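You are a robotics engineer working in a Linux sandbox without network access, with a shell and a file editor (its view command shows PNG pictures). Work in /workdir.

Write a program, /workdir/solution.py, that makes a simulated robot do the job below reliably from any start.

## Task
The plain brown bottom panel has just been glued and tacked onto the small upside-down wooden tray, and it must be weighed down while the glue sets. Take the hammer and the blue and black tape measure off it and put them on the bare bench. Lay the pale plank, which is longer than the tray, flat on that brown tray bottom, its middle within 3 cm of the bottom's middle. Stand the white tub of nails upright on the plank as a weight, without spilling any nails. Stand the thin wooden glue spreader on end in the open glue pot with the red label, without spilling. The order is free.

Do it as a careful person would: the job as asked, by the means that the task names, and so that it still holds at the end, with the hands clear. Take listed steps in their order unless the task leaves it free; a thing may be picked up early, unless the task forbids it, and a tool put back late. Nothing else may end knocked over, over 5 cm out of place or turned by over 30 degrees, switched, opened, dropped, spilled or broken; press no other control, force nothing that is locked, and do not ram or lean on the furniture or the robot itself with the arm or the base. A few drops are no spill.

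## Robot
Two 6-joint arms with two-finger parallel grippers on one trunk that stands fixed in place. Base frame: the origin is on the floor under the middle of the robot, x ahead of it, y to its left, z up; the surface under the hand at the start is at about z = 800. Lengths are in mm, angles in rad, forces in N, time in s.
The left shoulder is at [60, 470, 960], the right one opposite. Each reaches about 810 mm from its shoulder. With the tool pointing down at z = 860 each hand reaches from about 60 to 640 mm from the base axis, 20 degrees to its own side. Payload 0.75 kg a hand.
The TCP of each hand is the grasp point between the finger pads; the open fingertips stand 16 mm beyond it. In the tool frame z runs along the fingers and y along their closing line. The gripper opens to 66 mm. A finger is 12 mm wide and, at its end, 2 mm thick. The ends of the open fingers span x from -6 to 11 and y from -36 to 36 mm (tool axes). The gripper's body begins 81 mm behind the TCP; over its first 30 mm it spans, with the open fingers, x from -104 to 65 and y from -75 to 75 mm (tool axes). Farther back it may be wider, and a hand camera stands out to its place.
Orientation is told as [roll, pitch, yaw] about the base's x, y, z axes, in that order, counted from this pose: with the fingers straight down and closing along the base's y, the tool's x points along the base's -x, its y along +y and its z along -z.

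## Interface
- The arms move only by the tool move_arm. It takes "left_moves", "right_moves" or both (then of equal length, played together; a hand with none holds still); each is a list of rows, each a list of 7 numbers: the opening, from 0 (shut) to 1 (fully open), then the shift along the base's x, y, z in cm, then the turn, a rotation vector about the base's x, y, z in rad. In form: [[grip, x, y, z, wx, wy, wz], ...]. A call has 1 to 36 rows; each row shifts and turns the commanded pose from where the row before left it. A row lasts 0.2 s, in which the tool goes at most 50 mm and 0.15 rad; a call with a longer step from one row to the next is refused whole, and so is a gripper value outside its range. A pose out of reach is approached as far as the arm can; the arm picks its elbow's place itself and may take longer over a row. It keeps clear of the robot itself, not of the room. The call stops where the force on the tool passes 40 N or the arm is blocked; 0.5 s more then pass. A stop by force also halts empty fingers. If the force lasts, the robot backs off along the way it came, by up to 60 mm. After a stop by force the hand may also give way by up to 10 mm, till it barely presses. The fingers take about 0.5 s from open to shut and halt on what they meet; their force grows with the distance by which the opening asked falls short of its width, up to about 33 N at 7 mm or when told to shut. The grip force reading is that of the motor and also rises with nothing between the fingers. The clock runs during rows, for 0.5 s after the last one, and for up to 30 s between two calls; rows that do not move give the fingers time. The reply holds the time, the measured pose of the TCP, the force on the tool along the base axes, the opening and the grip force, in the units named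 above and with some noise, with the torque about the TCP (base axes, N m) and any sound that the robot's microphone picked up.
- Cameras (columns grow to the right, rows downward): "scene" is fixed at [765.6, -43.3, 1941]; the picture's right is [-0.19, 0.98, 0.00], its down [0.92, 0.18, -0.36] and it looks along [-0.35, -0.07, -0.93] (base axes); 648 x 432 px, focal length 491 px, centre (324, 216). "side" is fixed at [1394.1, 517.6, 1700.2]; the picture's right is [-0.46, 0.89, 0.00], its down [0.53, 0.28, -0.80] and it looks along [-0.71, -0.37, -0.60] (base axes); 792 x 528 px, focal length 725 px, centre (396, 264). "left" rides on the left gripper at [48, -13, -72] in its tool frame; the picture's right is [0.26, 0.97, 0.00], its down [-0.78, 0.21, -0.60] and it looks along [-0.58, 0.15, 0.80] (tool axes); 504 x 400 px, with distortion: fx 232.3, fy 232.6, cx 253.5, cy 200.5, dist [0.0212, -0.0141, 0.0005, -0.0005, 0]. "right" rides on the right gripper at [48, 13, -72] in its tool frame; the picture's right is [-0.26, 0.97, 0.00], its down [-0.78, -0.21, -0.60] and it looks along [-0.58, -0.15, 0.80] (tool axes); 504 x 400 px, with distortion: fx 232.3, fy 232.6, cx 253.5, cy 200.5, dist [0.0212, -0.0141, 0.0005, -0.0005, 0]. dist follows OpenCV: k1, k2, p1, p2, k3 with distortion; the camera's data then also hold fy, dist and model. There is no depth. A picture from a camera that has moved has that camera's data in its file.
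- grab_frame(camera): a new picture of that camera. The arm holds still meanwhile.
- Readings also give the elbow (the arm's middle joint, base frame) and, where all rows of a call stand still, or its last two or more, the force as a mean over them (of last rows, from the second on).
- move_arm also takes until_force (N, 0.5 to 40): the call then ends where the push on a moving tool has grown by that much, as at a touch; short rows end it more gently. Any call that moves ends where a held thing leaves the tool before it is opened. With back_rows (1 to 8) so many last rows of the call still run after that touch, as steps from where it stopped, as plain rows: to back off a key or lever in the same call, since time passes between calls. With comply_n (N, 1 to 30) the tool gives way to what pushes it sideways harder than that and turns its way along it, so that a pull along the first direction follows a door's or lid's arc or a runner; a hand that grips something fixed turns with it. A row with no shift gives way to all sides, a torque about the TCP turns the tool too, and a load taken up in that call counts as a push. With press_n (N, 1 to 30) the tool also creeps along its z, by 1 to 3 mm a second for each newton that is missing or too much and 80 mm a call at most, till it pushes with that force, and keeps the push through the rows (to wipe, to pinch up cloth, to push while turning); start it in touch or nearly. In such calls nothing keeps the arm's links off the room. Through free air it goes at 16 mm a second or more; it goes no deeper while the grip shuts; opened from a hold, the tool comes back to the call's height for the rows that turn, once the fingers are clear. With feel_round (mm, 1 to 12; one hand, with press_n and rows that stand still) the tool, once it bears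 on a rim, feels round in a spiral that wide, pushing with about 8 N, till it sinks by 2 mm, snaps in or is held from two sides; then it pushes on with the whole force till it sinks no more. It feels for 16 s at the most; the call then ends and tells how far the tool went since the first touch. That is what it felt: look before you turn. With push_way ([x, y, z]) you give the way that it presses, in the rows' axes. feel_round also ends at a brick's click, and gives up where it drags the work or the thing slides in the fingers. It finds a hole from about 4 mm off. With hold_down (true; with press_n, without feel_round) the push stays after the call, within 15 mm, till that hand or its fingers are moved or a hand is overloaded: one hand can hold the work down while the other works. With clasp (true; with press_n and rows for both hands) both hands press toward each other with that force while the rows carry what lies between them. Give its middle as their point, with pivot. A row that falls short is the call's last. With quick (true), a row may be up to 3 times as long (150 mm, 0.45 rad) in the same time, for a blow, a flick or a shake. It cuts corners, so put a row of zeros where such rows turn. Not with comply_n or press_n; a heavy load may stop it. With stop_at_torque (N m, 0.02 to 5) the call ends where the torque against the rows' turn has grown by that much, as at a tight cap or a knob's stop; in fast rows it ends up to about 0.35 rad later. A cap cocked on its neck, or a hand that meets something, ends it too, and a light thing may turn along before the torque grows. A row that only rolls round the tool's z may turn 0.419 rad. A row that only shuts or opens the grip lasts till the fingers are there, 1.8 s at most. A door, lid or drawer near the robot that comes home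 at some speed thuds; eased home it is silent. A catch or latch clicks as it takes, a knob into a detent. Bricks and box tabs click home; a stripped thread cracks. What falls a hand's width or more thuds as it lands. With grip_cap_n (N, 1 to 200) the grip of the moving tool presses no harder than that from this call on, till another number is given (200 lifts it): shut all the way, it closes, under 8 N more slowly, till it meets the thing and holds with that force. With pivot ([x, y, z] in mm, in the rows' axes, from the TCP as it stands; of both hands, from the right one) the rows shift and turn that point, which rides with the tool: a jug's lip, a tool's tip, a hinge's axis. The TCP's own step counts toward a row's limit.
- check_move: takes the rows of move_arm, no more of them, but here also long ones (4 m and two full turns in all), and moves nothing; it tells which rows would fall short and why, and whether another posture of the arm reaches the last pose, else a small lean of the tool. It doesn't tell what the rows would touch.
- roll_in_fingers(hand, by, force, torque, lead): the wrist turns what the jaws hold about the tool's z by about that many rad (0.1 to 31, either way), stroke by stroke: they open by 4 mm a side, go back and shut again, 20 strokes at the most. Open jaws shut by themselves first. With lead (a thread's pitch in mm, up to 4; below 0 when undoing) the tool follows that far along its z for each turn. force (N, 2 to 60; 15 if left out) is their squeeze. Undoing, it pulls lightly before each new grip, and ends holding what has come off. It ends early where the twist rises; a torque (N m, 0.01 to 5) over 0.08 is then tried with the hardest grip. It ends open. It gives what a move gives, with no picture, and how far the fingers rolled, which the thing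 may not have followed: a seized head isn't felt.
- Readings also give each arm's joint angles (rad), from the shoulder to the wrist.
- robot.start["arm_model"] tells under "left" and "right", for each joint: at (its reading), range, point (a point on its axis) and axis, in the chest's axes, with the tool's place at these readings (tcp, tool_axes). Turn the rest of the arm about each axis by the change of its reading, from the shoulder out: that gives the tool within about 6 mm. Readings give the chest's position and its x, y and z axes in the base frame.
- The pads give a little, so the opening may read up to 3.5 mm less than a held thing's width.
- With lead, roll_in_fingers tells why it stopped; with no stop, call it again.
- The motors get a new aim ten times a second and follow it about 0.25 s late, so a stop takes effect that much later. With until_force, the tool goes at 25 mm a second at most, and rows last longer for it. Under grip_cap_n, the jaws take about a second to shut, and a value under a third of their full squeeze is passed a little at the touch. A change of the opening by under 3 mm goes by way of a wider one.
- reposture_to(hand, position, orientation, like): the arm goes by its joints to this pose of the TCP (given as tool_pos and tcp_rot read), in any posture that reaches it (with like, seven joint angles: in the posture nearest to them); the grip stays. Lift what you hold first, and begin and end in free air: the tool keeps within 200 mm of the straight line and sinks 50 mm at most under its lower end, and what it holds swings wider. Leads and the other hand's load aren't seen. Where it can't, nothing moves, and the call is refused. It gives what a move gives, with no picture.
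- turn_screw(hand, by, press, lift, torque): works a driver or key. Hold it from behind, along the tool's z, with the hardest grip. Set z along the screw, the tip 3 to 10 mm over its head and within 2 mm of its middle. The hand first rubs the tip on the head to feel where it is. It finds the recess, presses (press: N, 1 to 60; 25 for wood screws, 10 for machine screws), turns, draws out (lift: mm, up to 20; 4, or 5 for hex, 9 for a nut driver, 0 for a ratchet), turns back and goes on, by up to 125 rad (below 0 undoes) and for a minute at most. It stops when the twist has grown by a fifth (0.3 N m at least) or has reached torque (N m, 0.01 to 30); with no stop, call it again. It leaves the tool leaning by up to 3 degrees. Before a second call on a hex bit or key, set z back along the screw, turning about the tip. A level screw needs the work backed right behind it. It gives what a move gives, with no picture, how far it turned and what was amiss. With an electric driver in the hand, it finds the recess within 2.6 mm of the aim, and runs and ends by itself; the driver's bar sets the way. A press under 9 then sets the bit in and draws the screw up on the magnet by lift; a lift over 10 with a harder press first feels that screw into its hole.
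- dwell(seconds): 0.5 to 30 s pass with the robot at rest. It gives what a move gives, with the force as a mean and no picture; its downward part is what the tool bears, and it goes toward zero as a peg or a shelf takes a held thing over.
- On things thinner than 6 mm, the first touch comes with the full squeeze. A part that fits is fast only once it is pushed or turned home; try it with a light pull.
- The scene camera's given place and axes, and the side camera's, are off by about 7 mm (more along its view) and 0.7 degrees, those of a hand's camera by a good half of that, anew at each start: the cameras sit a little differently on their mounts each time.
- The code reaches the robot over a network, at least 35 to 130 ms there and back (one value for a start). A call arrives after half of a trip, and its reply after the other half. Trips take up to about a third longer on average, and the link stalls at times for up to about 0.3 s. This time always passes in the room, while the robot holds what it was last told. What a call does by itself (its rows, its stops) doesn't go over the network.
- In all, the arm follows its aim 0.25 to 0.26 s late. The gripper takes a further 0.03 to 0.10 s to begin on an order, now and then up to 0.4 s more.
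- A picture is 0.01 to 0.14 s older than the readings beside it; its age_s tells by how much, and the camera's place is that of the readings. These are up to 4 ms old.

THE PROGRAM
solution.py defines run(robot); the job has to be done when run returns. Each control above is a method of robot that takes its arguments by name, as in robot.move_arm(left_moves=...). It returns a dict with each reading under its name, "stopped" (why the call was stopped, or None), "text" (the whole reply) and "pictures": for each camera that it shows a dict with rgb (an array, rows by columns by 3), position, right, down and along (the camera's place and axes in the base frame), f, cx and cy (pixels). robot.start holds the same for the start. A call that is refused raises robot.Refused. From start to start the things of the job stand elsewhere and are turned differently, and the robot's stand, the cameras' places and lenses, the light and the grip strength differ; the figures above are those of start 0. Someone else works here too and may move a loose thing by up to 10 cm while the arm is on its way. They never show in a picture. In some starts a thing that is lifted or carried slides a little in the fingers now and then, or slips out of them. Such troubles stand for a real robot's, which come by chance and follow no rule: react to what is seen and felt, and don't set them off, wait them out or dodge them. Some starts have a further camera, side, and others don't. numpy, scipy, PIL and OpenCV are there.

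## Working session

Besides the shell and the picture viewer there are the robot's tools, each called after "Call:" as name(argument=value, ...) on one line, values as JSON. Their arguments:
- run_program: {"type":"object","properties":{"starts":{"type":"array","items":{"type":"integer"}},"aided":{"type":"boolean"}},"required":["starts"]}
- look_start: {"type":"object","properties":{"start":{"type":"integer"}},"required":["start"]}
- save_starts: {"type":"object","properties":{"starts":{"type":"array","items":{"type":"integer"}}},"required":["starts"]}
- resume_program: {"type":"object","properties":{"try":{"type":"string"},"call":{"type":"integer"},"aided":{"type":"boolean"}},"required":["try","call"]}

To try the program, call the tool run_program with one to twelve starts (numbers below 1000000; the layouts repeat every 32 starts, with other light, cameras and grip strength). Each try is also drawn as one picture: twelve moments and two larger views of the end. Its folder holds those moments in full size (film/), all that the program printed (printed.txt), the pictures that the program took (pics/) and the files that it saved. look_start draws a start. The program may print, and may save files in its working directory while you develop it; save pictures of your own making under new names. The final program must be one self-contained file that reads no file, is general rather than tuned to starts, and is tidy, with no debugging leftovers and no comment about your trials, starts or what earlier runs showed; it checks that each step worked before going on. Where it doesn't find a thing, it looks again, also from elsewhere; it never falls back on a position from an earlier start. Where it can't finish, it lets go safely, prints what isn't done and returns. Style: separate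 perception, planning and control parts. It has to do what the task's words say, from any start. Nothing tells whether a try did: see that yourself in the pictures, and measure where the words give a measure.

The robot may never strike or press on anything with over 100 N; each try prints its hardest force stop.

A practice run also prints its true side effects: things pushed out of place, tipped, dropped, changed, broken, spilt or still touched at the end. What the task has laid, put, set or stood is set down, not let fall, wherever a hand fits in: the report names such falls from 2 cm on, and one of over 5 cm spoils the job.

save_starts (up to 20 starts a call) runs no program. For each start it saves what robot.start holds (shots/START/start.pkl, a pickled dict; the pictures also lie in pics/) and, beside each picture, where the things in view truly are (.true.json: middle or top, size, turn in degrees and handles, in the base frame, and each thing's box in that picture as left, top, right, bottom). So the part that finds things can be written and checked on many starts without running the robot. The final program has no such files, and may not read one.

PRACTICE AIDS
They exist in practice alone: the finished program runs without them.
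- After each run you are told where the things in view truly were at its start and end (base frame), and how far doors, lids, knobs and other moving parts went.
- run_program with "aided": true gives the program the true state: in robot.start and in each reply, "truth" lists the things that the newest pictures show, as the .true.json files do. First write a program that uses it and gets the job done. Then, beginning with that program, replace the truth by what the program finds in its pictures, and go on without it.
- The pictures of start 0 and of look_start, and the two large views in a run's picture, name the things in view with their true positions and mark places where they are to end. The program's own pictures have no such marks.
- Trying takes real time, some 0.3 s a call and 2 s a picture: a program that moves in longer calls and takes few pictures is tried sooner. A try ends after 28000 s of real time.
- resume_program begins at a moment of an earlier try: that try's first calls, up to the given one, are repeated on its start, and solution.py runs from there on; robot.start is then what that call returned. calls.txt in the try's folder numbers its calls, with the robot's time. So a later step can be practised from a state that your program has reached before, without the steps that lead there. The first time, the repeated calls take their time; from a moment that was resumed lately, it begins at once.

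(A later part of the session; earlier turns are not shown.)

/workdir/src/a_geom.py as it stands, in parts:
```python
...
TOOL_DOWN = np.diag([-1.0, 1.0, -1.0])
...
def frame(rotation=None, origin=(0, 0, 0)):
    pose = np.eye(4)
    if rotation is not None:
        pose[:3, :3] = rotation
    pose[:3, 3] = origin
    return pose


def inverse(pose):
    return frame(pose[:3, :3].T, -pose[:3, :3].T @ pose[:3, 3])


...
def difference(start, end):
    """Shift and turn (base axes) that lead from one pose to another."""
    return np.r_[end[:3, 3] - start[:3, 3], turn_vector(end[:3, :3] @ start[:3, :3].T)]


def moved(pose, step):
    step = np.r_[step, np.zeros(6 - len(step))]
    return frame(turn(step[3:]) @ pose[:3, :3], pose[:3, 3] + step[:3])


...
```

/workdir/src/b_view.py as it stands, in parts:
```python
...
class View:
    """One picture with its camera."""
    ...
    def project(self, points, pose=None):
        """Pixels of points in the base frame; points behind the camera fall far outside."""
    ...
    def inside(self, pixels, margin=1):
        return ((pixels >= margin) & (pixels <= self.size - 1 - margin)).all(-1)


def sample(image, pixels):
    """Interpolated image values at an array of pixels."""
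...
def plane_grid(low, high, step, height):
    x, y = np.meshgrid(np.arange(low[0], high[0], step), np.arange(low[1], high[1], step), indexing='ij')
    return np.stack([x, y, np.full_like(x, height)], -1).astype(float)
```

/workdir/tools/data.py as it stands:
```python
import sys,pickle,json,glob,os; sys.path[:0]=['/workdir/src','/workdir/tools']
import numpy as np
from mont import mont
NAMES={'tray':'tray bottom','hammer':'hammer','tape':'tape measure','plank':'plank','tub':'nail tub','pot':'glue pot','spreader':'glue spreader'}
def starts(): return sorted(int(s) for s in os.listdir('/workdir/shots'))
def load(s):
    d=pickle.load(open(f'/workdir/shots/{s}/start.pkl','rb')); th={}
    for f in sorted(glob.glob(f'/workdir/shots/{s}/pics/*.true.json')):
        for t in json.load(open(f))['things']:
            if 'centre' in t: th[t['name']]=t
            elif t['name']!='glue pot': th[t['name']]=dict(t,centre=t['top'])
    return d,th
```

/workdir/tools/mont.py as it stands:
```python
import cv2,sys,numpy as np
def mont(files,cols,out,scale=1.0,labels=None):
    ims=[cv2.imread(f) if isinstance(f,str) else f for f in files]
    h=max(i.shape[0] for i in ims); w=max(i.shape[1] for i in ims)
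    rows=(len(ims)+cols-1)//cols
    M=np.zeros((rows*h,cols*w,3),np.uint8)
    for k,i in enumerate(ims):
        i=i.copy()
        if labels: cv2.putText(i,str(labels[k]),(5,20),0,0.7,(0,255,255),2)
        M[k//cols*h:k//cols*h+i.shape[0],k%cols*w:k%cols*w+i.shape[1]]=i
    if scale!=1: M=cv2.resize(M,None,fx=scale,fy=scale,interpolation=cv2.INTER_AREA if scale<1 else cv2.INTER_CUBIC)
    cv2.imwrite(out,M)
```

View /workdir/view/a.png

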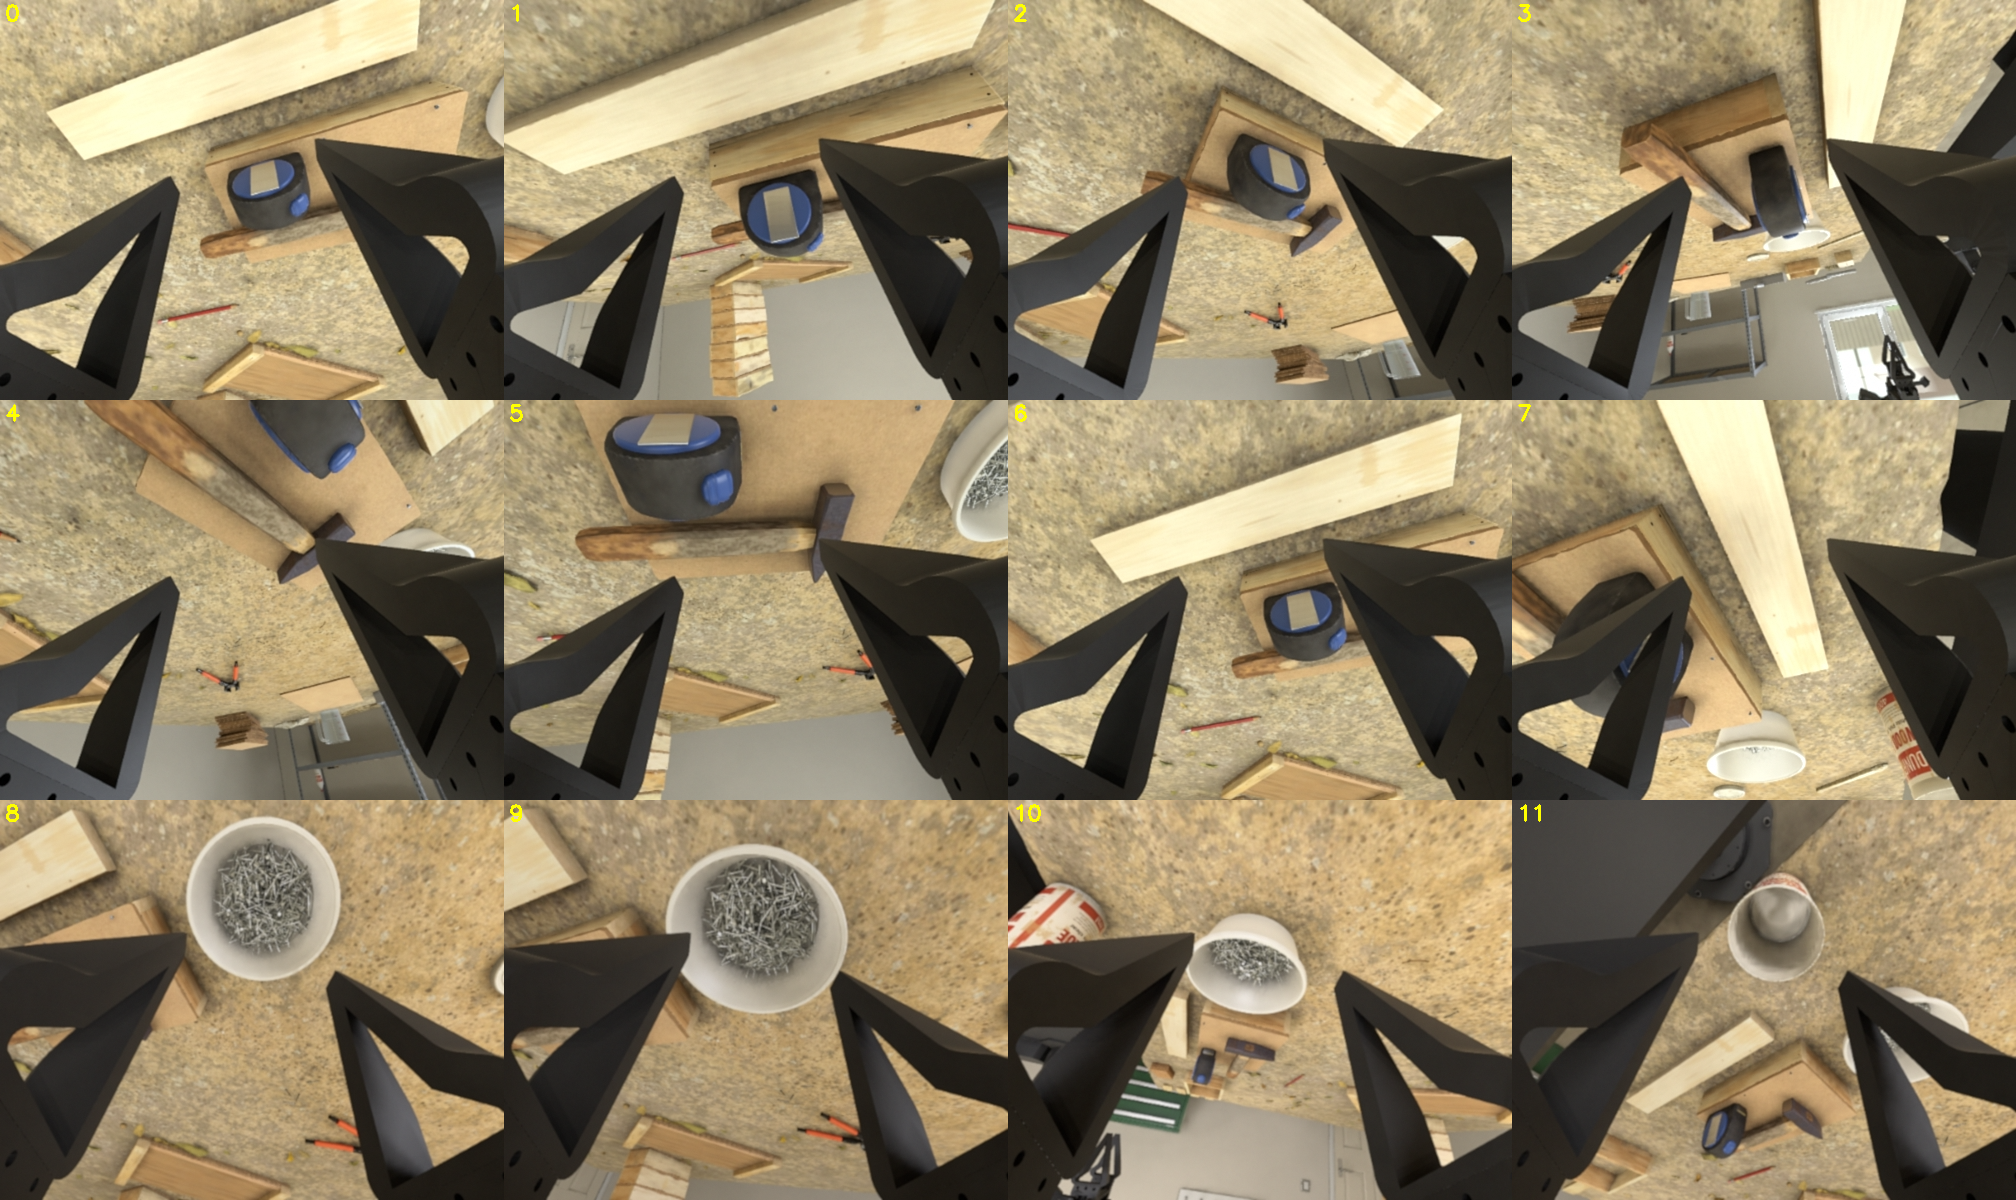

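View /workdir/view/b.png

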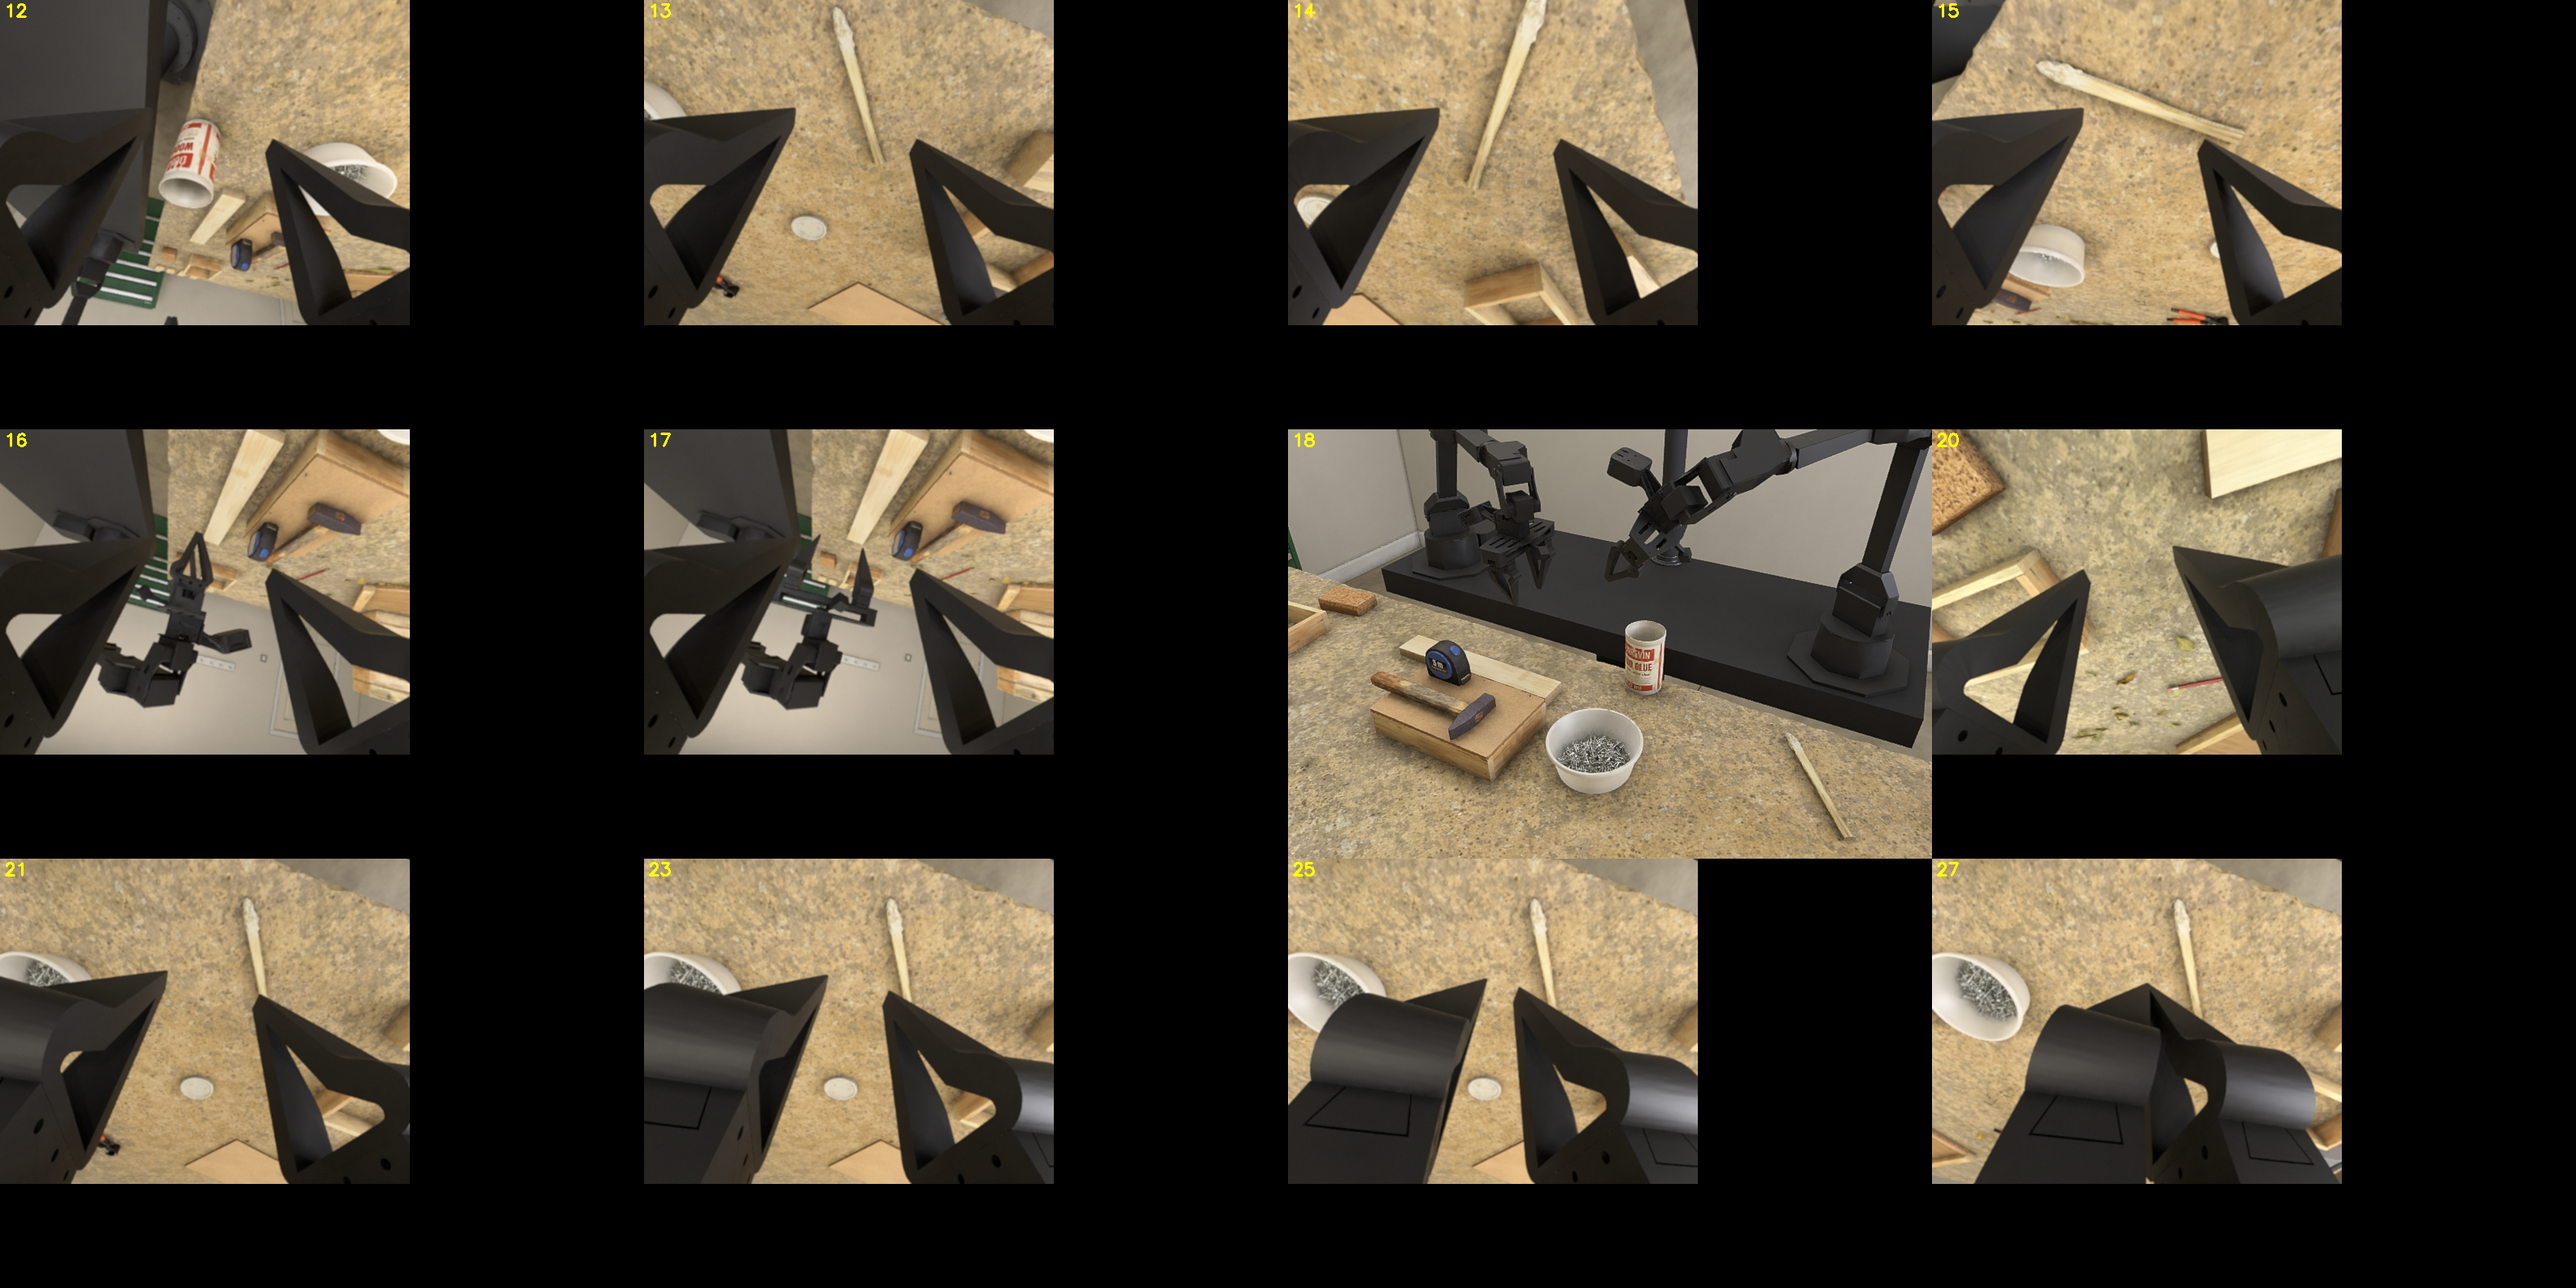

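```bash
cd /workdir; cat > tools/fing.py <<'E'
from data import *
from b_view import *
def rpose(r,h): return frame(Rotation.from_euler('xyz',r[h+'_tcp_rot']).as_matrix()@TOOL_DOWN, r[h+'_tool_pos'])
S=starts()
for h in ('right','left'):
    acc=0; M=[]
    for s in S:
        d,_=load(s); v=View(d['pictures'][h]); M.append(difference(np.eye(4),inverse(rpose(d,h))@v.pose))
        acc=acc+(v.rgb.max(2)<85)
    print(h,np.mean(M,0).round(4),np.std(M,0).round(4),{(tuple(View(load(s)[0]['pictures'][h]).focal),tuple(View(load(s)[0]['pictures'][h]).centre),tuple(View(load(s)[0]['pictures'][h]).size)) for s in S[:12]})
    cv2.imwrite(f'view/f_{h}.png',(acc/len(S)*255).astype(np.uint8))
mont(['view/f_right.png','view/f_left.png'],2,'view/a.png',1.5)
log=pickle.load(open('runs/010_start17/log.pkl','rb'))
pics=[]
for e in log:
    if e['kind']=='move': last=e['r']
    if e['kind']=='pic': pics.append((e['cam'],View(e['r']['pictures'][e['cam']]),last))
pics=pics[2:]
out=[]
for k in (16,17):
    im=pics[k][1].rgb[100:330,100:340,::-1]
    im=(255*(im/255.)**0.55).astype(np.uint8)
    out.append(cv2.resize(im,None,fx=4,fy=4,interpolation=cv2.INTER_CUBIC))
mont(out,2,'view/b.png')
E
cd tools && sed -i 's#view/#/workdir/view/#g; s#runs/#/workdir/runs/#' fing.py && python3 fing.py
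```

```text
right [ 48.3938  12.8337 -72.1447  -0.4484  -0.5824   1.7592] [0.6177 0.696  0.2398 0.0012 0.0014 0.001 ] {((np.float64(232.3), np.float64(232.6)), (np.float64(253.0), np.float64(200.0)), (np.int64(504), np.int64(400)))}
left [ 48.2497 -12.7    -72.5106  -0.5438  -0.4186   1.264 ] [0.7691 0.7101 0.1988 0.0011 0.0012 0.0011] {((np.float64(232.3), np.float64(232.6)), (np.float64(253.0), np.float64(200.0)), (np.int64(504), np.int64(400)))}
```

View /workdir/view/a.png

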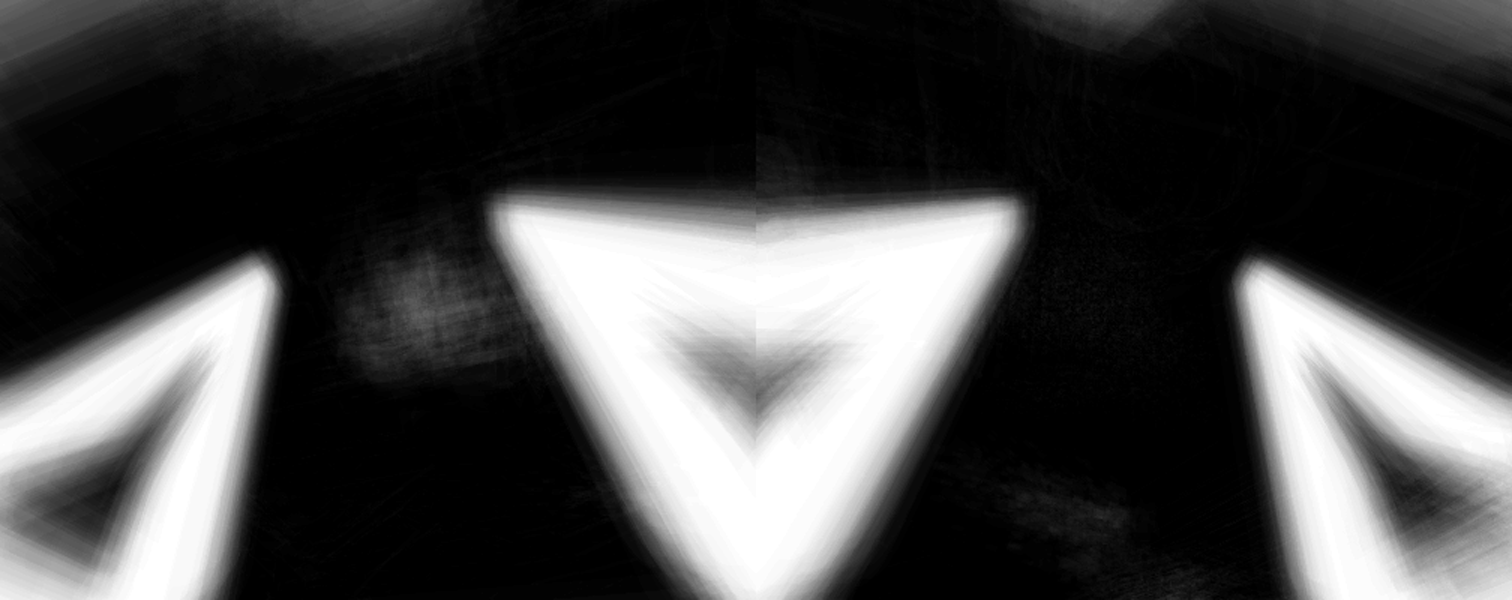

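View /workdir/view/b.png

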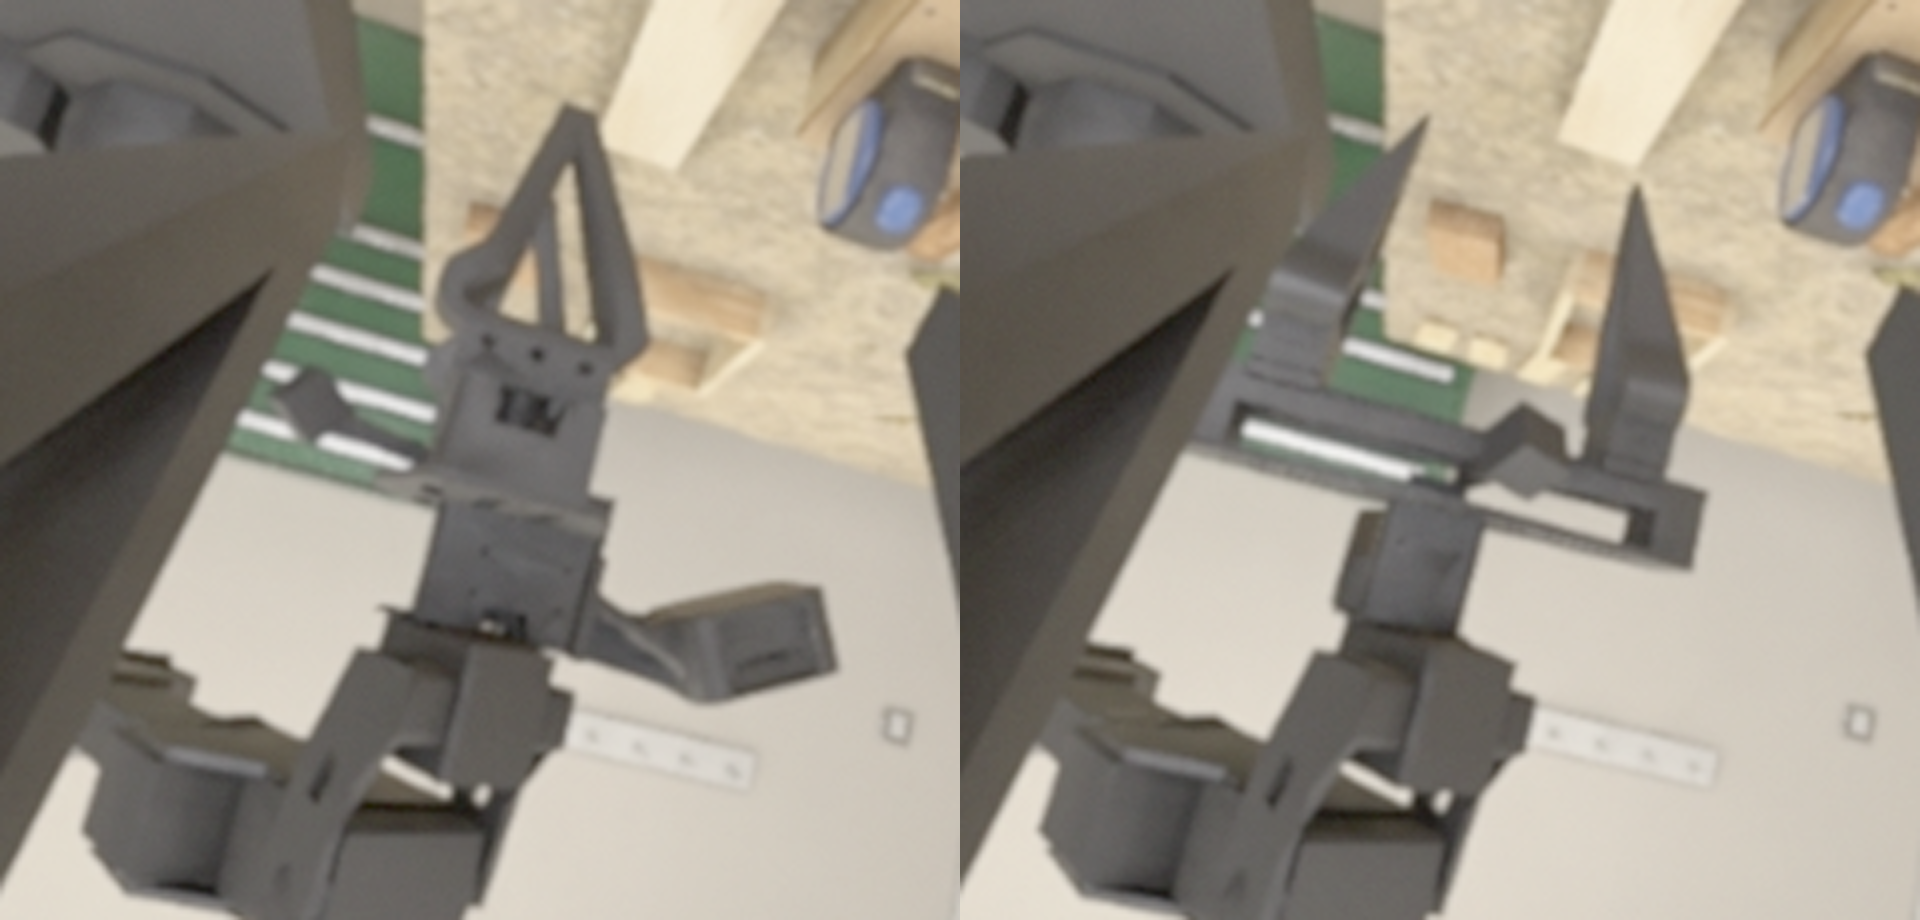

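```bash
cd /workdir/tools; cat > fing2.py <<'E'
from data import *
from b_view import *
from scipy.optimize import least_squares
def rpose(r,h): return frame(Rotation.from_euler('xyz',r[h+'_tcp_rot']).as_matrix()@TOOL_DOWN, r[h+'_tool_pos'])
# parameters: near tip x, far tip x, far base x, near base x, base thickness, tip thickness
def outline(p,half,hs):
    xn,xf,xd,xe,te,tt=p; P=[];Q=[];C=[]
    for s in (1,-1):
        A=np.array([xn,s*(half+tt),16]);B=np.array([xn,s*half,16]);Cc=np.array([xf,s*half,16]);D=np.array([xd,s*half,-36]);E=np.array([xe,s*(half+te),-36])
        mid=np.array([2,s*(half+3),0])
        for a,b,ts in ((A,E,np.linspace(.04,.6,14)),(Cc,D,np.linspace(.04,.85,16)),(B,Cc,np.linspace(.25,.75,5))):
            if (a is not A) and s*hs>0 and half<20: continue
            for t in ts: P.append(a+t*(b-a));Q.append(b-a);C.append(mid)
    return np.array(P),np.array(Q),np.array(C)
def measure(v,M,p,half,hs,reach):
    P,Q,C=outline(p,half,hs); u=v.project(P,M); t=v.project(P+Q*0.01,M)-u; n=t[:,::-1]*[1,-1]; n/=np.linalg.norm(n,axis=1)[:,None]
    n*=np.sign(((u-v.project(C,M))*n).sum(1))[:,None]
    o=np.arange(-reach,reach+.01,.25); g=v.rgb.max(2).astype(np.float32)
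    pr=sample(g,u[:,None]+o[:,None]*n[:,None]); d=pr[:,8:]-pr[:,:-8]; dark=np.pad(pr,((0,0),(6,0)),'edge')[:,:d.shape[1]]<95
    d=d*dark*np.exp(-.5*(o[4:-4]/reach)**2); k=d.argmax(1); ok=(d.max(1)>25)&v.inside(u,3)
    return u+o[4:-4][k][:,None]*n,n,ok
def fit(v,M0,p,half,hs):
    x=np.zeros(6); sig=np.array([3,3,4,.005,.005,.005])
    for reach in (30,15,6,4):
        m,n,ok=measure(v,moved(M0,x),p,half,hs,reach); P=outline(p,half,hs)[0]
        f=lambda x:np.r_[((v.project(P,moved(M0,x))-m)*n).sum(1)[ok],x/sig]
        x=least_squares(f,x,loss='soft_l1',f_scale=reach/6,x_scale=sig).x
    return x,m,n,ok,f(x)[:-6]
obs=[]
for s in starts()[:50]:
    d,_=load(s)
    for h in ('left','right'): v=View(d['pictures'][h]); obs.append((v,inverse(rpose(d,h))@v.pose,33,1 if h=='right' else -1))
p=np.array([6,-6,-24,22,23,2.])
for it in range(5):
    R=[fit(v,M,p,half,hs) for v,M,half,hs in obs]
    X=np.array([r[0] for r in R]); print(p.round(2),'mean',np.median(X,0).round(3),'std',X.std(0).round(3),'res',np.median([np.abs(r[4]).mean() for r in R]).round(2),np.max([np.abs(r[4]).mean() for r in R]).round(2))
    mean=np.median(X,0); mean[1]=0; mean[3]=0; mean[5]=0
    def g(q):
        return np.concatenate([((v.project(outline(q,half,hs)[0],moved(M,r[0]-mean))-r[1])*r[2]).sum(1)[r[3]] for (v,M,half,hs),r in zip(obs,R)]+[(q-p)*1.0])
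    p=least_squares(g,p,loss='soft_l1').x
for run in ('010_start17','010_start22'):
  log=pickle.load(open(f'/workdir/runs/{run}/log.pkl','rb'))
  for e in log:
    if e['kind']=='move': last=e['r']
    if e['kind']=='pic' and e['cam']=='left':
        h=e['cam'];v=View(e['r']['pictures'][h]); M=inverse(rpose(last,h))@v.pose; half=last[h+'_opening']/2
        if half>8:
            r=fit(v,M,p,half,1 if h=='right' else -1); print(h,half,M[:3,3].round(1),r[0][:3].round(1),np.degrees(r[0][3:]).round(2),np.abs(r[4]).mean().round(2),r[3].sum())
E
python3 fing2.py
```

```text
[  6.  -6. -24.  22.  23.   2.] mean [-1.0950e+00  8.2000e-02  1.6248e+01  1.0000e-03 -7.4000e-02 -1.0000e-03] std [3.002 3.08  3.229 0.03  0.017 0.019] res 0.94 1.65
[ 9.34  2.08 -8.81 20.29 18.37 -2.55] mean [ 1.457e+00 -4.380e-01 -4.551e+00  1.000e-03  2.000e-03 -0.000e+00] std [3.187e+00 3.029e+00 3.692e+00 7.000e-03 2.000e-03 4.000e-03] res 0.58 0.95
[  8.52  -1.18 -10.94  19.78  20.16  -0.4 ] mean [ 0.027  0.115 -0.253  0.     0.001 -0.001] std [3.168e+00 3.808e+00 3.834e+00 2.400e-02 3.000e-03 9.000e-03] res 0.33 0.41
[  8.36  -1.89 -10.65  20.47  17.58   0.2 ] mean [-0.054  0.106 -0.006  0.    -0.    -0.001] std [3.084 3.864 3.877 0.026 0.004 0.009] res 0.22 0.35
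[  8.4   -1.91 -10.56  20.96  16.16   0.31] mean [ 0.004  0.159  0.079  0.001 -0.    -0.   ] std [3.037 3.828 3.892 0.026 0.004 0.008] res 0.22 0.32
left 32.95 [ 48.3 -13.2 -72.4] [ 0.1  0.4 -4. ] [ 1.56 -0.05  0.15] 0.32 65
left 32.95 [ 50.5 -13.  -71.5] [-2.1  0.8 -4.7] [1.71 0.12 0.48] 0.23 66
left 32.95 [ 49.1 -13.5 -72.7] [-0.8  1.4 -3.6] [1.76 0.06 0.43] 0.22 70
left 32.95 [ 49.  -14.4 -72.9] [-0.9  2.3 -3.7] [1.95 0.13 0.35] 0.21 67
left 32.95 [ 48.9 -13.6 -72.5] [  2.8  -3.3 -11.5] [ 1.16 -0.02 -0.01] 0.68 42
left 32.95 [ 48.6 -12.3 -72.5] [-0.3  0.3 -3.9] [1.9  0.07 0.67] 0.19 70
left 32.95 [ 48.8 -12.1 -72.2] [-0.4  0.1 -4.2] [1.93 0.07 0.57] 0.21 70
left 32.95 [ 49.5 -13.2 -72.2] [-1.1  1.1 -4.1] [1.8  0.1  0.39] 0.23 70
left 32.95 [ 48.4 -14.  -72.3] [ -9.3 -10.2 -13.8] [  1.74   1.69 -10.07] 0.5 50
left 32.95 [ 48.5 -13.7 -72.7] [-0.5  0.8 -3.4] [ 1.57 -0.   -0.02] 0.21 42
left 32.95 [ 48.5 -13.8 -72.8] [-0.6  0.8 -3.5] [ 1.5  -0.   -0.02] 0.19 43
left 25.15 [ 49.4 -12.2 -72. ] [-1.9 -0.3 -4. ] [1.84 0.31 0.43] 0.49 70
left 16.6 [ 49.4 -12.5 -72.3] [-4.3 -1.7  2. ] [ 0.02  0.52 -0.09] 0.39 49
left 8.55 [ 49.6 -12.6 -72.3] [-10.4   0.   14. ] [-0.33  1.44 -0.02] 0.86 49
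left 32.95 [ 47.8 -13.9 -72.9] [ 5.8  3.7 -7. ] [ 1.36 -0.01  0.04] 0.22 63
left 32.95 [ 49.3 -14.2 -71.9] [ 4.4  4.  -8.1] [1.46 0.06 0.07] 0.22 69
left 32.95 [ 47.4 -12.7 -72.4] [ 6.2  2.6 -7.7] [ 1.33  0.01 -0.02] 0.23 70
left 32.95 [ 47.1 -14.3 -72.6] [ 6.4  3.9 -7.6] [ 1.32 -0.1  -0.01] 0.35 70
left 32.95 [ 48.1 -12.7 -72. ] [ 5.6  2.4 -8. ] [ 1.23 -0.01 -0.09] 0.23 67
left 32.95 [ 48.4 -13.9 -72.7] [ 5.2  3.6 -7.3] [1.42 0.02 0.11] 0.21 70
left 32.95 [ 48.5 -14.2 -72. ] [ 5.1  4.3 -8.1] [ 1.56  0.02 -0.02] 0.19 70
left 32.95 [ 49.4 -13.  -72.5] [ 4.3  2.7 -7.5] [ 1.41 -0.    0.14] 0.24 70
left 32.95 [ 46.9 -12.8 -71.5] [  4.9 -12.2 -22.2] [ 0.5   0.3  -7.88] 0.51 47
left 32.95 [ 47.6 -13.2 -72.2] [  2.2  -7.7 -12.9] [ 0.2   0.08 -6.9 ] 0.39 40
left 32.95 [ 47.6 -13.2 -71.7] [  2.4  -8.6 -15.9] [ 0.53  0.14 -7.45] 0.48 43
left 25.05 [ 48.5 -13.2 -72.4] [ 4.1  2.6 -6.7] [1.31 0.21 0.04] 0.5 70
left 16.45 [ 48.7 -13.7 -72.5] [0.9 2.4 0.5] [-0.16  0.39 -0.03] 0.42 49
left 8.55 [ 48.6 -13.7 -72.5] [-4.5  3.2 10.6] [-0.6   1.    0.06] 0.84 49
```

```bash
cd /workdir/tools; cat > feat0.py <<'E'
from data import *
from b_view import *
G=plane_grid((200,-450),(760,700),2.5,830)
rows=[]
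for s in (500024,56,500026,500023,12):
    d,th=load(s); v=View(d['pictures']['scene']); px=v.project(G)
    lg=np.log(v.rgb.astype(np.float32)+10)
    F=np.stack([lg.mean(2),lg[...,0]-lg[...,1],(lg[...,0]+lg[...,1])/2-lg[...,2]],-1)
    O=sample(F,px); ok=v.inside(px)&(O[...,0]>np.log(80))&(G[...,0]>300)
    med=np.median(O[ok],0); O=O-med
    hp=F[...,0]-cv2.GaussianBlur(F[...,0],(0,0),1.2); T=sample(cv2.GaussianBlur(np.abs(hp),(0,0),1.0),px); T/=np.median(T[ok])
    g=lambda a:np.repeat(np.clip(a,0,255).astype(np.uint8)[...,None],3,2)
    print(s,med)
    rows+=[g(128+O[...,0]*250),g(128+O[...,1]*1000),g(128+O[...,2]*400),g(T*128)]
mont(rows,4,'/workdir/view/a.png',1.05)
E
python3 feat0.py
```

```text
500024 [5.316269   0.09586964 0.26651764]
56 [4.926283   0.12142451 0.33058745]
500026 [5.064636   0.06245611 0.2577306 ]
500023 [5.139316   0.18939911 0.445804  ]
12 [4.9949994  0.17974806 0.38876396]
```

View /workdir/view/a.png

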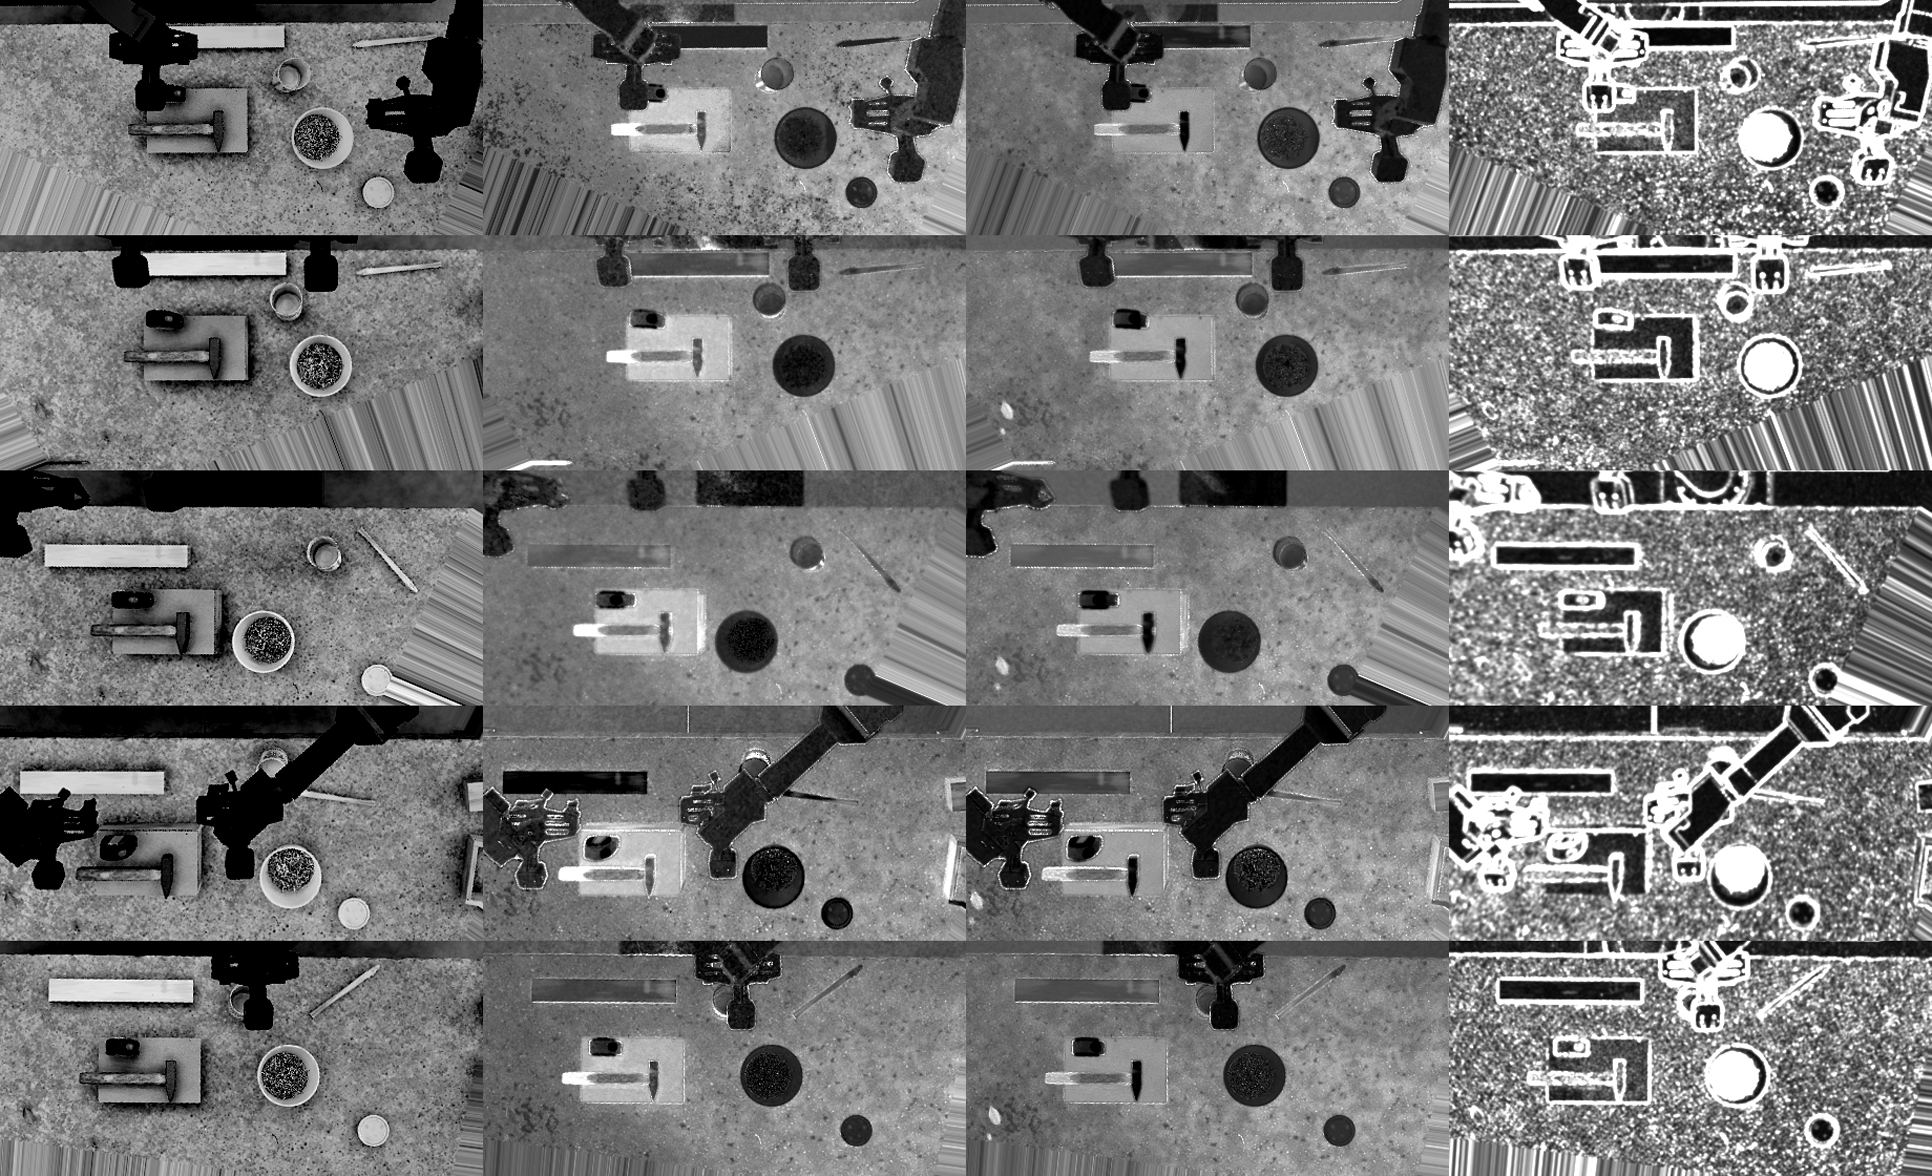

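```bash
cd /workdir/tools; python3 - <<'E'
import re
s=open('fing2.py').read()
head=s[:s.index('obs=[]')]
head=head.replace("xn,xf,xd,xe,te,tt=p;","xn,xf,xd,xe,te,tt,zt,yo,yd=p;")
head=head.replace("A=np.array([xn,s*(half+tt),16]);B=np.array([xn,s*half,16]);Cc=np.array([xf,s*half,16]);D=np.array([xd,s*half,-36])","A=np.array([xn,s*(half+tt),zt]);B=np.array([xn,s*(half+yo),zt]);Cc=np.array([xf,s*(half+yo),zt]);D=np.array([xd,s*(half+yd),-36])")
tail='''
groups=[]
for s in starts()[:60]:
    d,_=load(s)
    for h in ('left','right'): v=View(d['pictures'][h]); groups.append((inverse(rpose(d,h))@v.pose,1 if h=='right' else -1,[(v,33)]))
for run in ('010_start17','010_start22'):
  log=pickle.load(open(f'/workdir/runs/{run}/log.pkl','rb')); d=log[0]['r']
  for h in ('left','right'):
    L=[]
    for e in log:
        if e['kind']=='move': last=e['r']
        if e['kind']=='pic' and e['cam']==h and 8<last[h+'_opening']/2<30: L.append((View(e['r']['pictures'][h]),last[h+'_opening']/2))
    v=View(d['pictures'][h]); groups.append((inverse(rpose(d,h))@v.pose,1 if h=='right' else -1,[(v,33)]+L))
p=np.array([8.4,-1.9,-10.6,21,16.2,.3,16,0,0])
sig=np.array([3,3,4,.005,.005,.005])
X=np.array([fit(L[0][0],M,p,33,hs)[0] for M,hs,L in groups])
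from scipy.sparse import lil_matrix
for it in range(4):
    ms=[[measure(v,moved(M,x),p,half,hs,5 if half>30 or it>0 else 14) for v,half in L] for (M,hs,L),x in zip(groups,X)]
    def parts(z):
        q=z[:9]; X=z[9:].reshape(-1,6); O={}
        out=[]
        for (M,hs,L),x,mm in zip(groups,X,ms):
            r=[]
            for (v,half),(m,n,ok) in zip(L,mm):
                if (half,hs) not in O: O[half,hs]=outline(q,half,hs)[0]
                r.append(((v.project(O[half,hs],moved(M,x))-m)*n).sum(1)[ok]*(1 if len(L)==1 else 3))
            out.append(np.concatenate(r+[x/sig]))
        return out
    z=np.r_[p,X.ravel()]; P=parts(z); J=lil_matrix((sum(map(len,P)),len(z)),dtype=int); k=0
    for i,r in enumerate(P): J[k:k+len(r),:9]=1; J[k:k+len(r),9+6*i:15+6*i]=1; k+=len(r)
    z=least_squares(lambda z:np.concatenate(parts(z)),z,jac_sparsity=J,loss='soft_l1',x_scale=np.r_[np.ones(9),np.tile(sig,len(groups))],max_nfev=25).x
    p=z[:9]; X=z[9:].reshape(-1,6); P=parts(z)
    print(p.round(2),'res',np.median([np.abs(r[:-6]).mean() for r in P]).round(2),[round(np.abs(r[:-6]).mean()/3,2) for r in P[-4:]])
    for k in (0,1): print('  mean',(X[k::2].mean(0)*[1,1,1,57,57,57]).round(2),'std',(X[k::2].std(0)*[1,1,1,57,57,57]).round(2))
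'''
open('fing3.py','w').write(head+tail)
E
time python3 fing3.py
```

```text
[  8.53  -1.29 -18.32  19.31  22.88   1.66  15.31  -0.13   4.24] res 0.18 [np.float64(0.23), np.float64(0.23), np.float64(0.19), np.float64(0.23)]
  mean [ 0.34  0.01  0.11  0.08 -0.   -0.16] std [3.47 2.74 4.21 0.14 0.14 0.18]
  mean [-0.42 -0.44 -0.84 -0.02  0.01  0.11] std [3.65 3.03 4.02 0.19 0.1  0.22]
[  8.32  -1.44 -19.75  18.86  24.54   2.11  15.81  -0.03   4.98] res 0.18 [np.float64(0.24), np.float64(0.21), np.float64(0.18), np.float64(0.2)]
  mean [ 0.36 -0.15  0.37 -0.   -0.01 -0.13] std [3.5  2.79 4.22 0.12 0.14 0.19]
  mean [-0.42 -0.3  -0.58  0.05  0.01  0.08] std [3.68 3.08 3.99 0.18 0.12 0.23]
[  8.3   -1.47 -19.89  18.79  24.72   2.15  15.81  -0.03   5.05] res 0.17 [np.float64(0.2), np.float64(0.2), np.float64(0.16), np.float64(0.19)]
  mean [ 0.35 -0.18  0.35 -0.01 -0.   -0.13] std [3.51 2.77 4.21 0.13 0.15 0.19]
  mean [-0.41 -0.29 -0.61  0.05  0.    0.08] std [3.69 3.07 4.   0.18 0.12 0.22]
[ 8.300e+00 -1.480e+00 -1.988e+01  1.875e+01  2.482e+01  2.110e+00
  1.581e+01 -2.000e-02  5.050e+00] res 0.17 [np.float64(0.2), np.float64(0.2), np.float64(0.16), np.float64(0.18)]
  mean [ 0.35 -0.16  0.34 -0.01 -0.   -0.12] std [3.51 2.78 4.21 0.13 0.15 0.18]
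  mean [-0.41 -0.29 -0.63  0.05  0.    0.08] std [3.69 3.08 4.   0.18 0.12 0.23]
real	0m34.322s
user	0m41.117s
sys	0m0.230s
```

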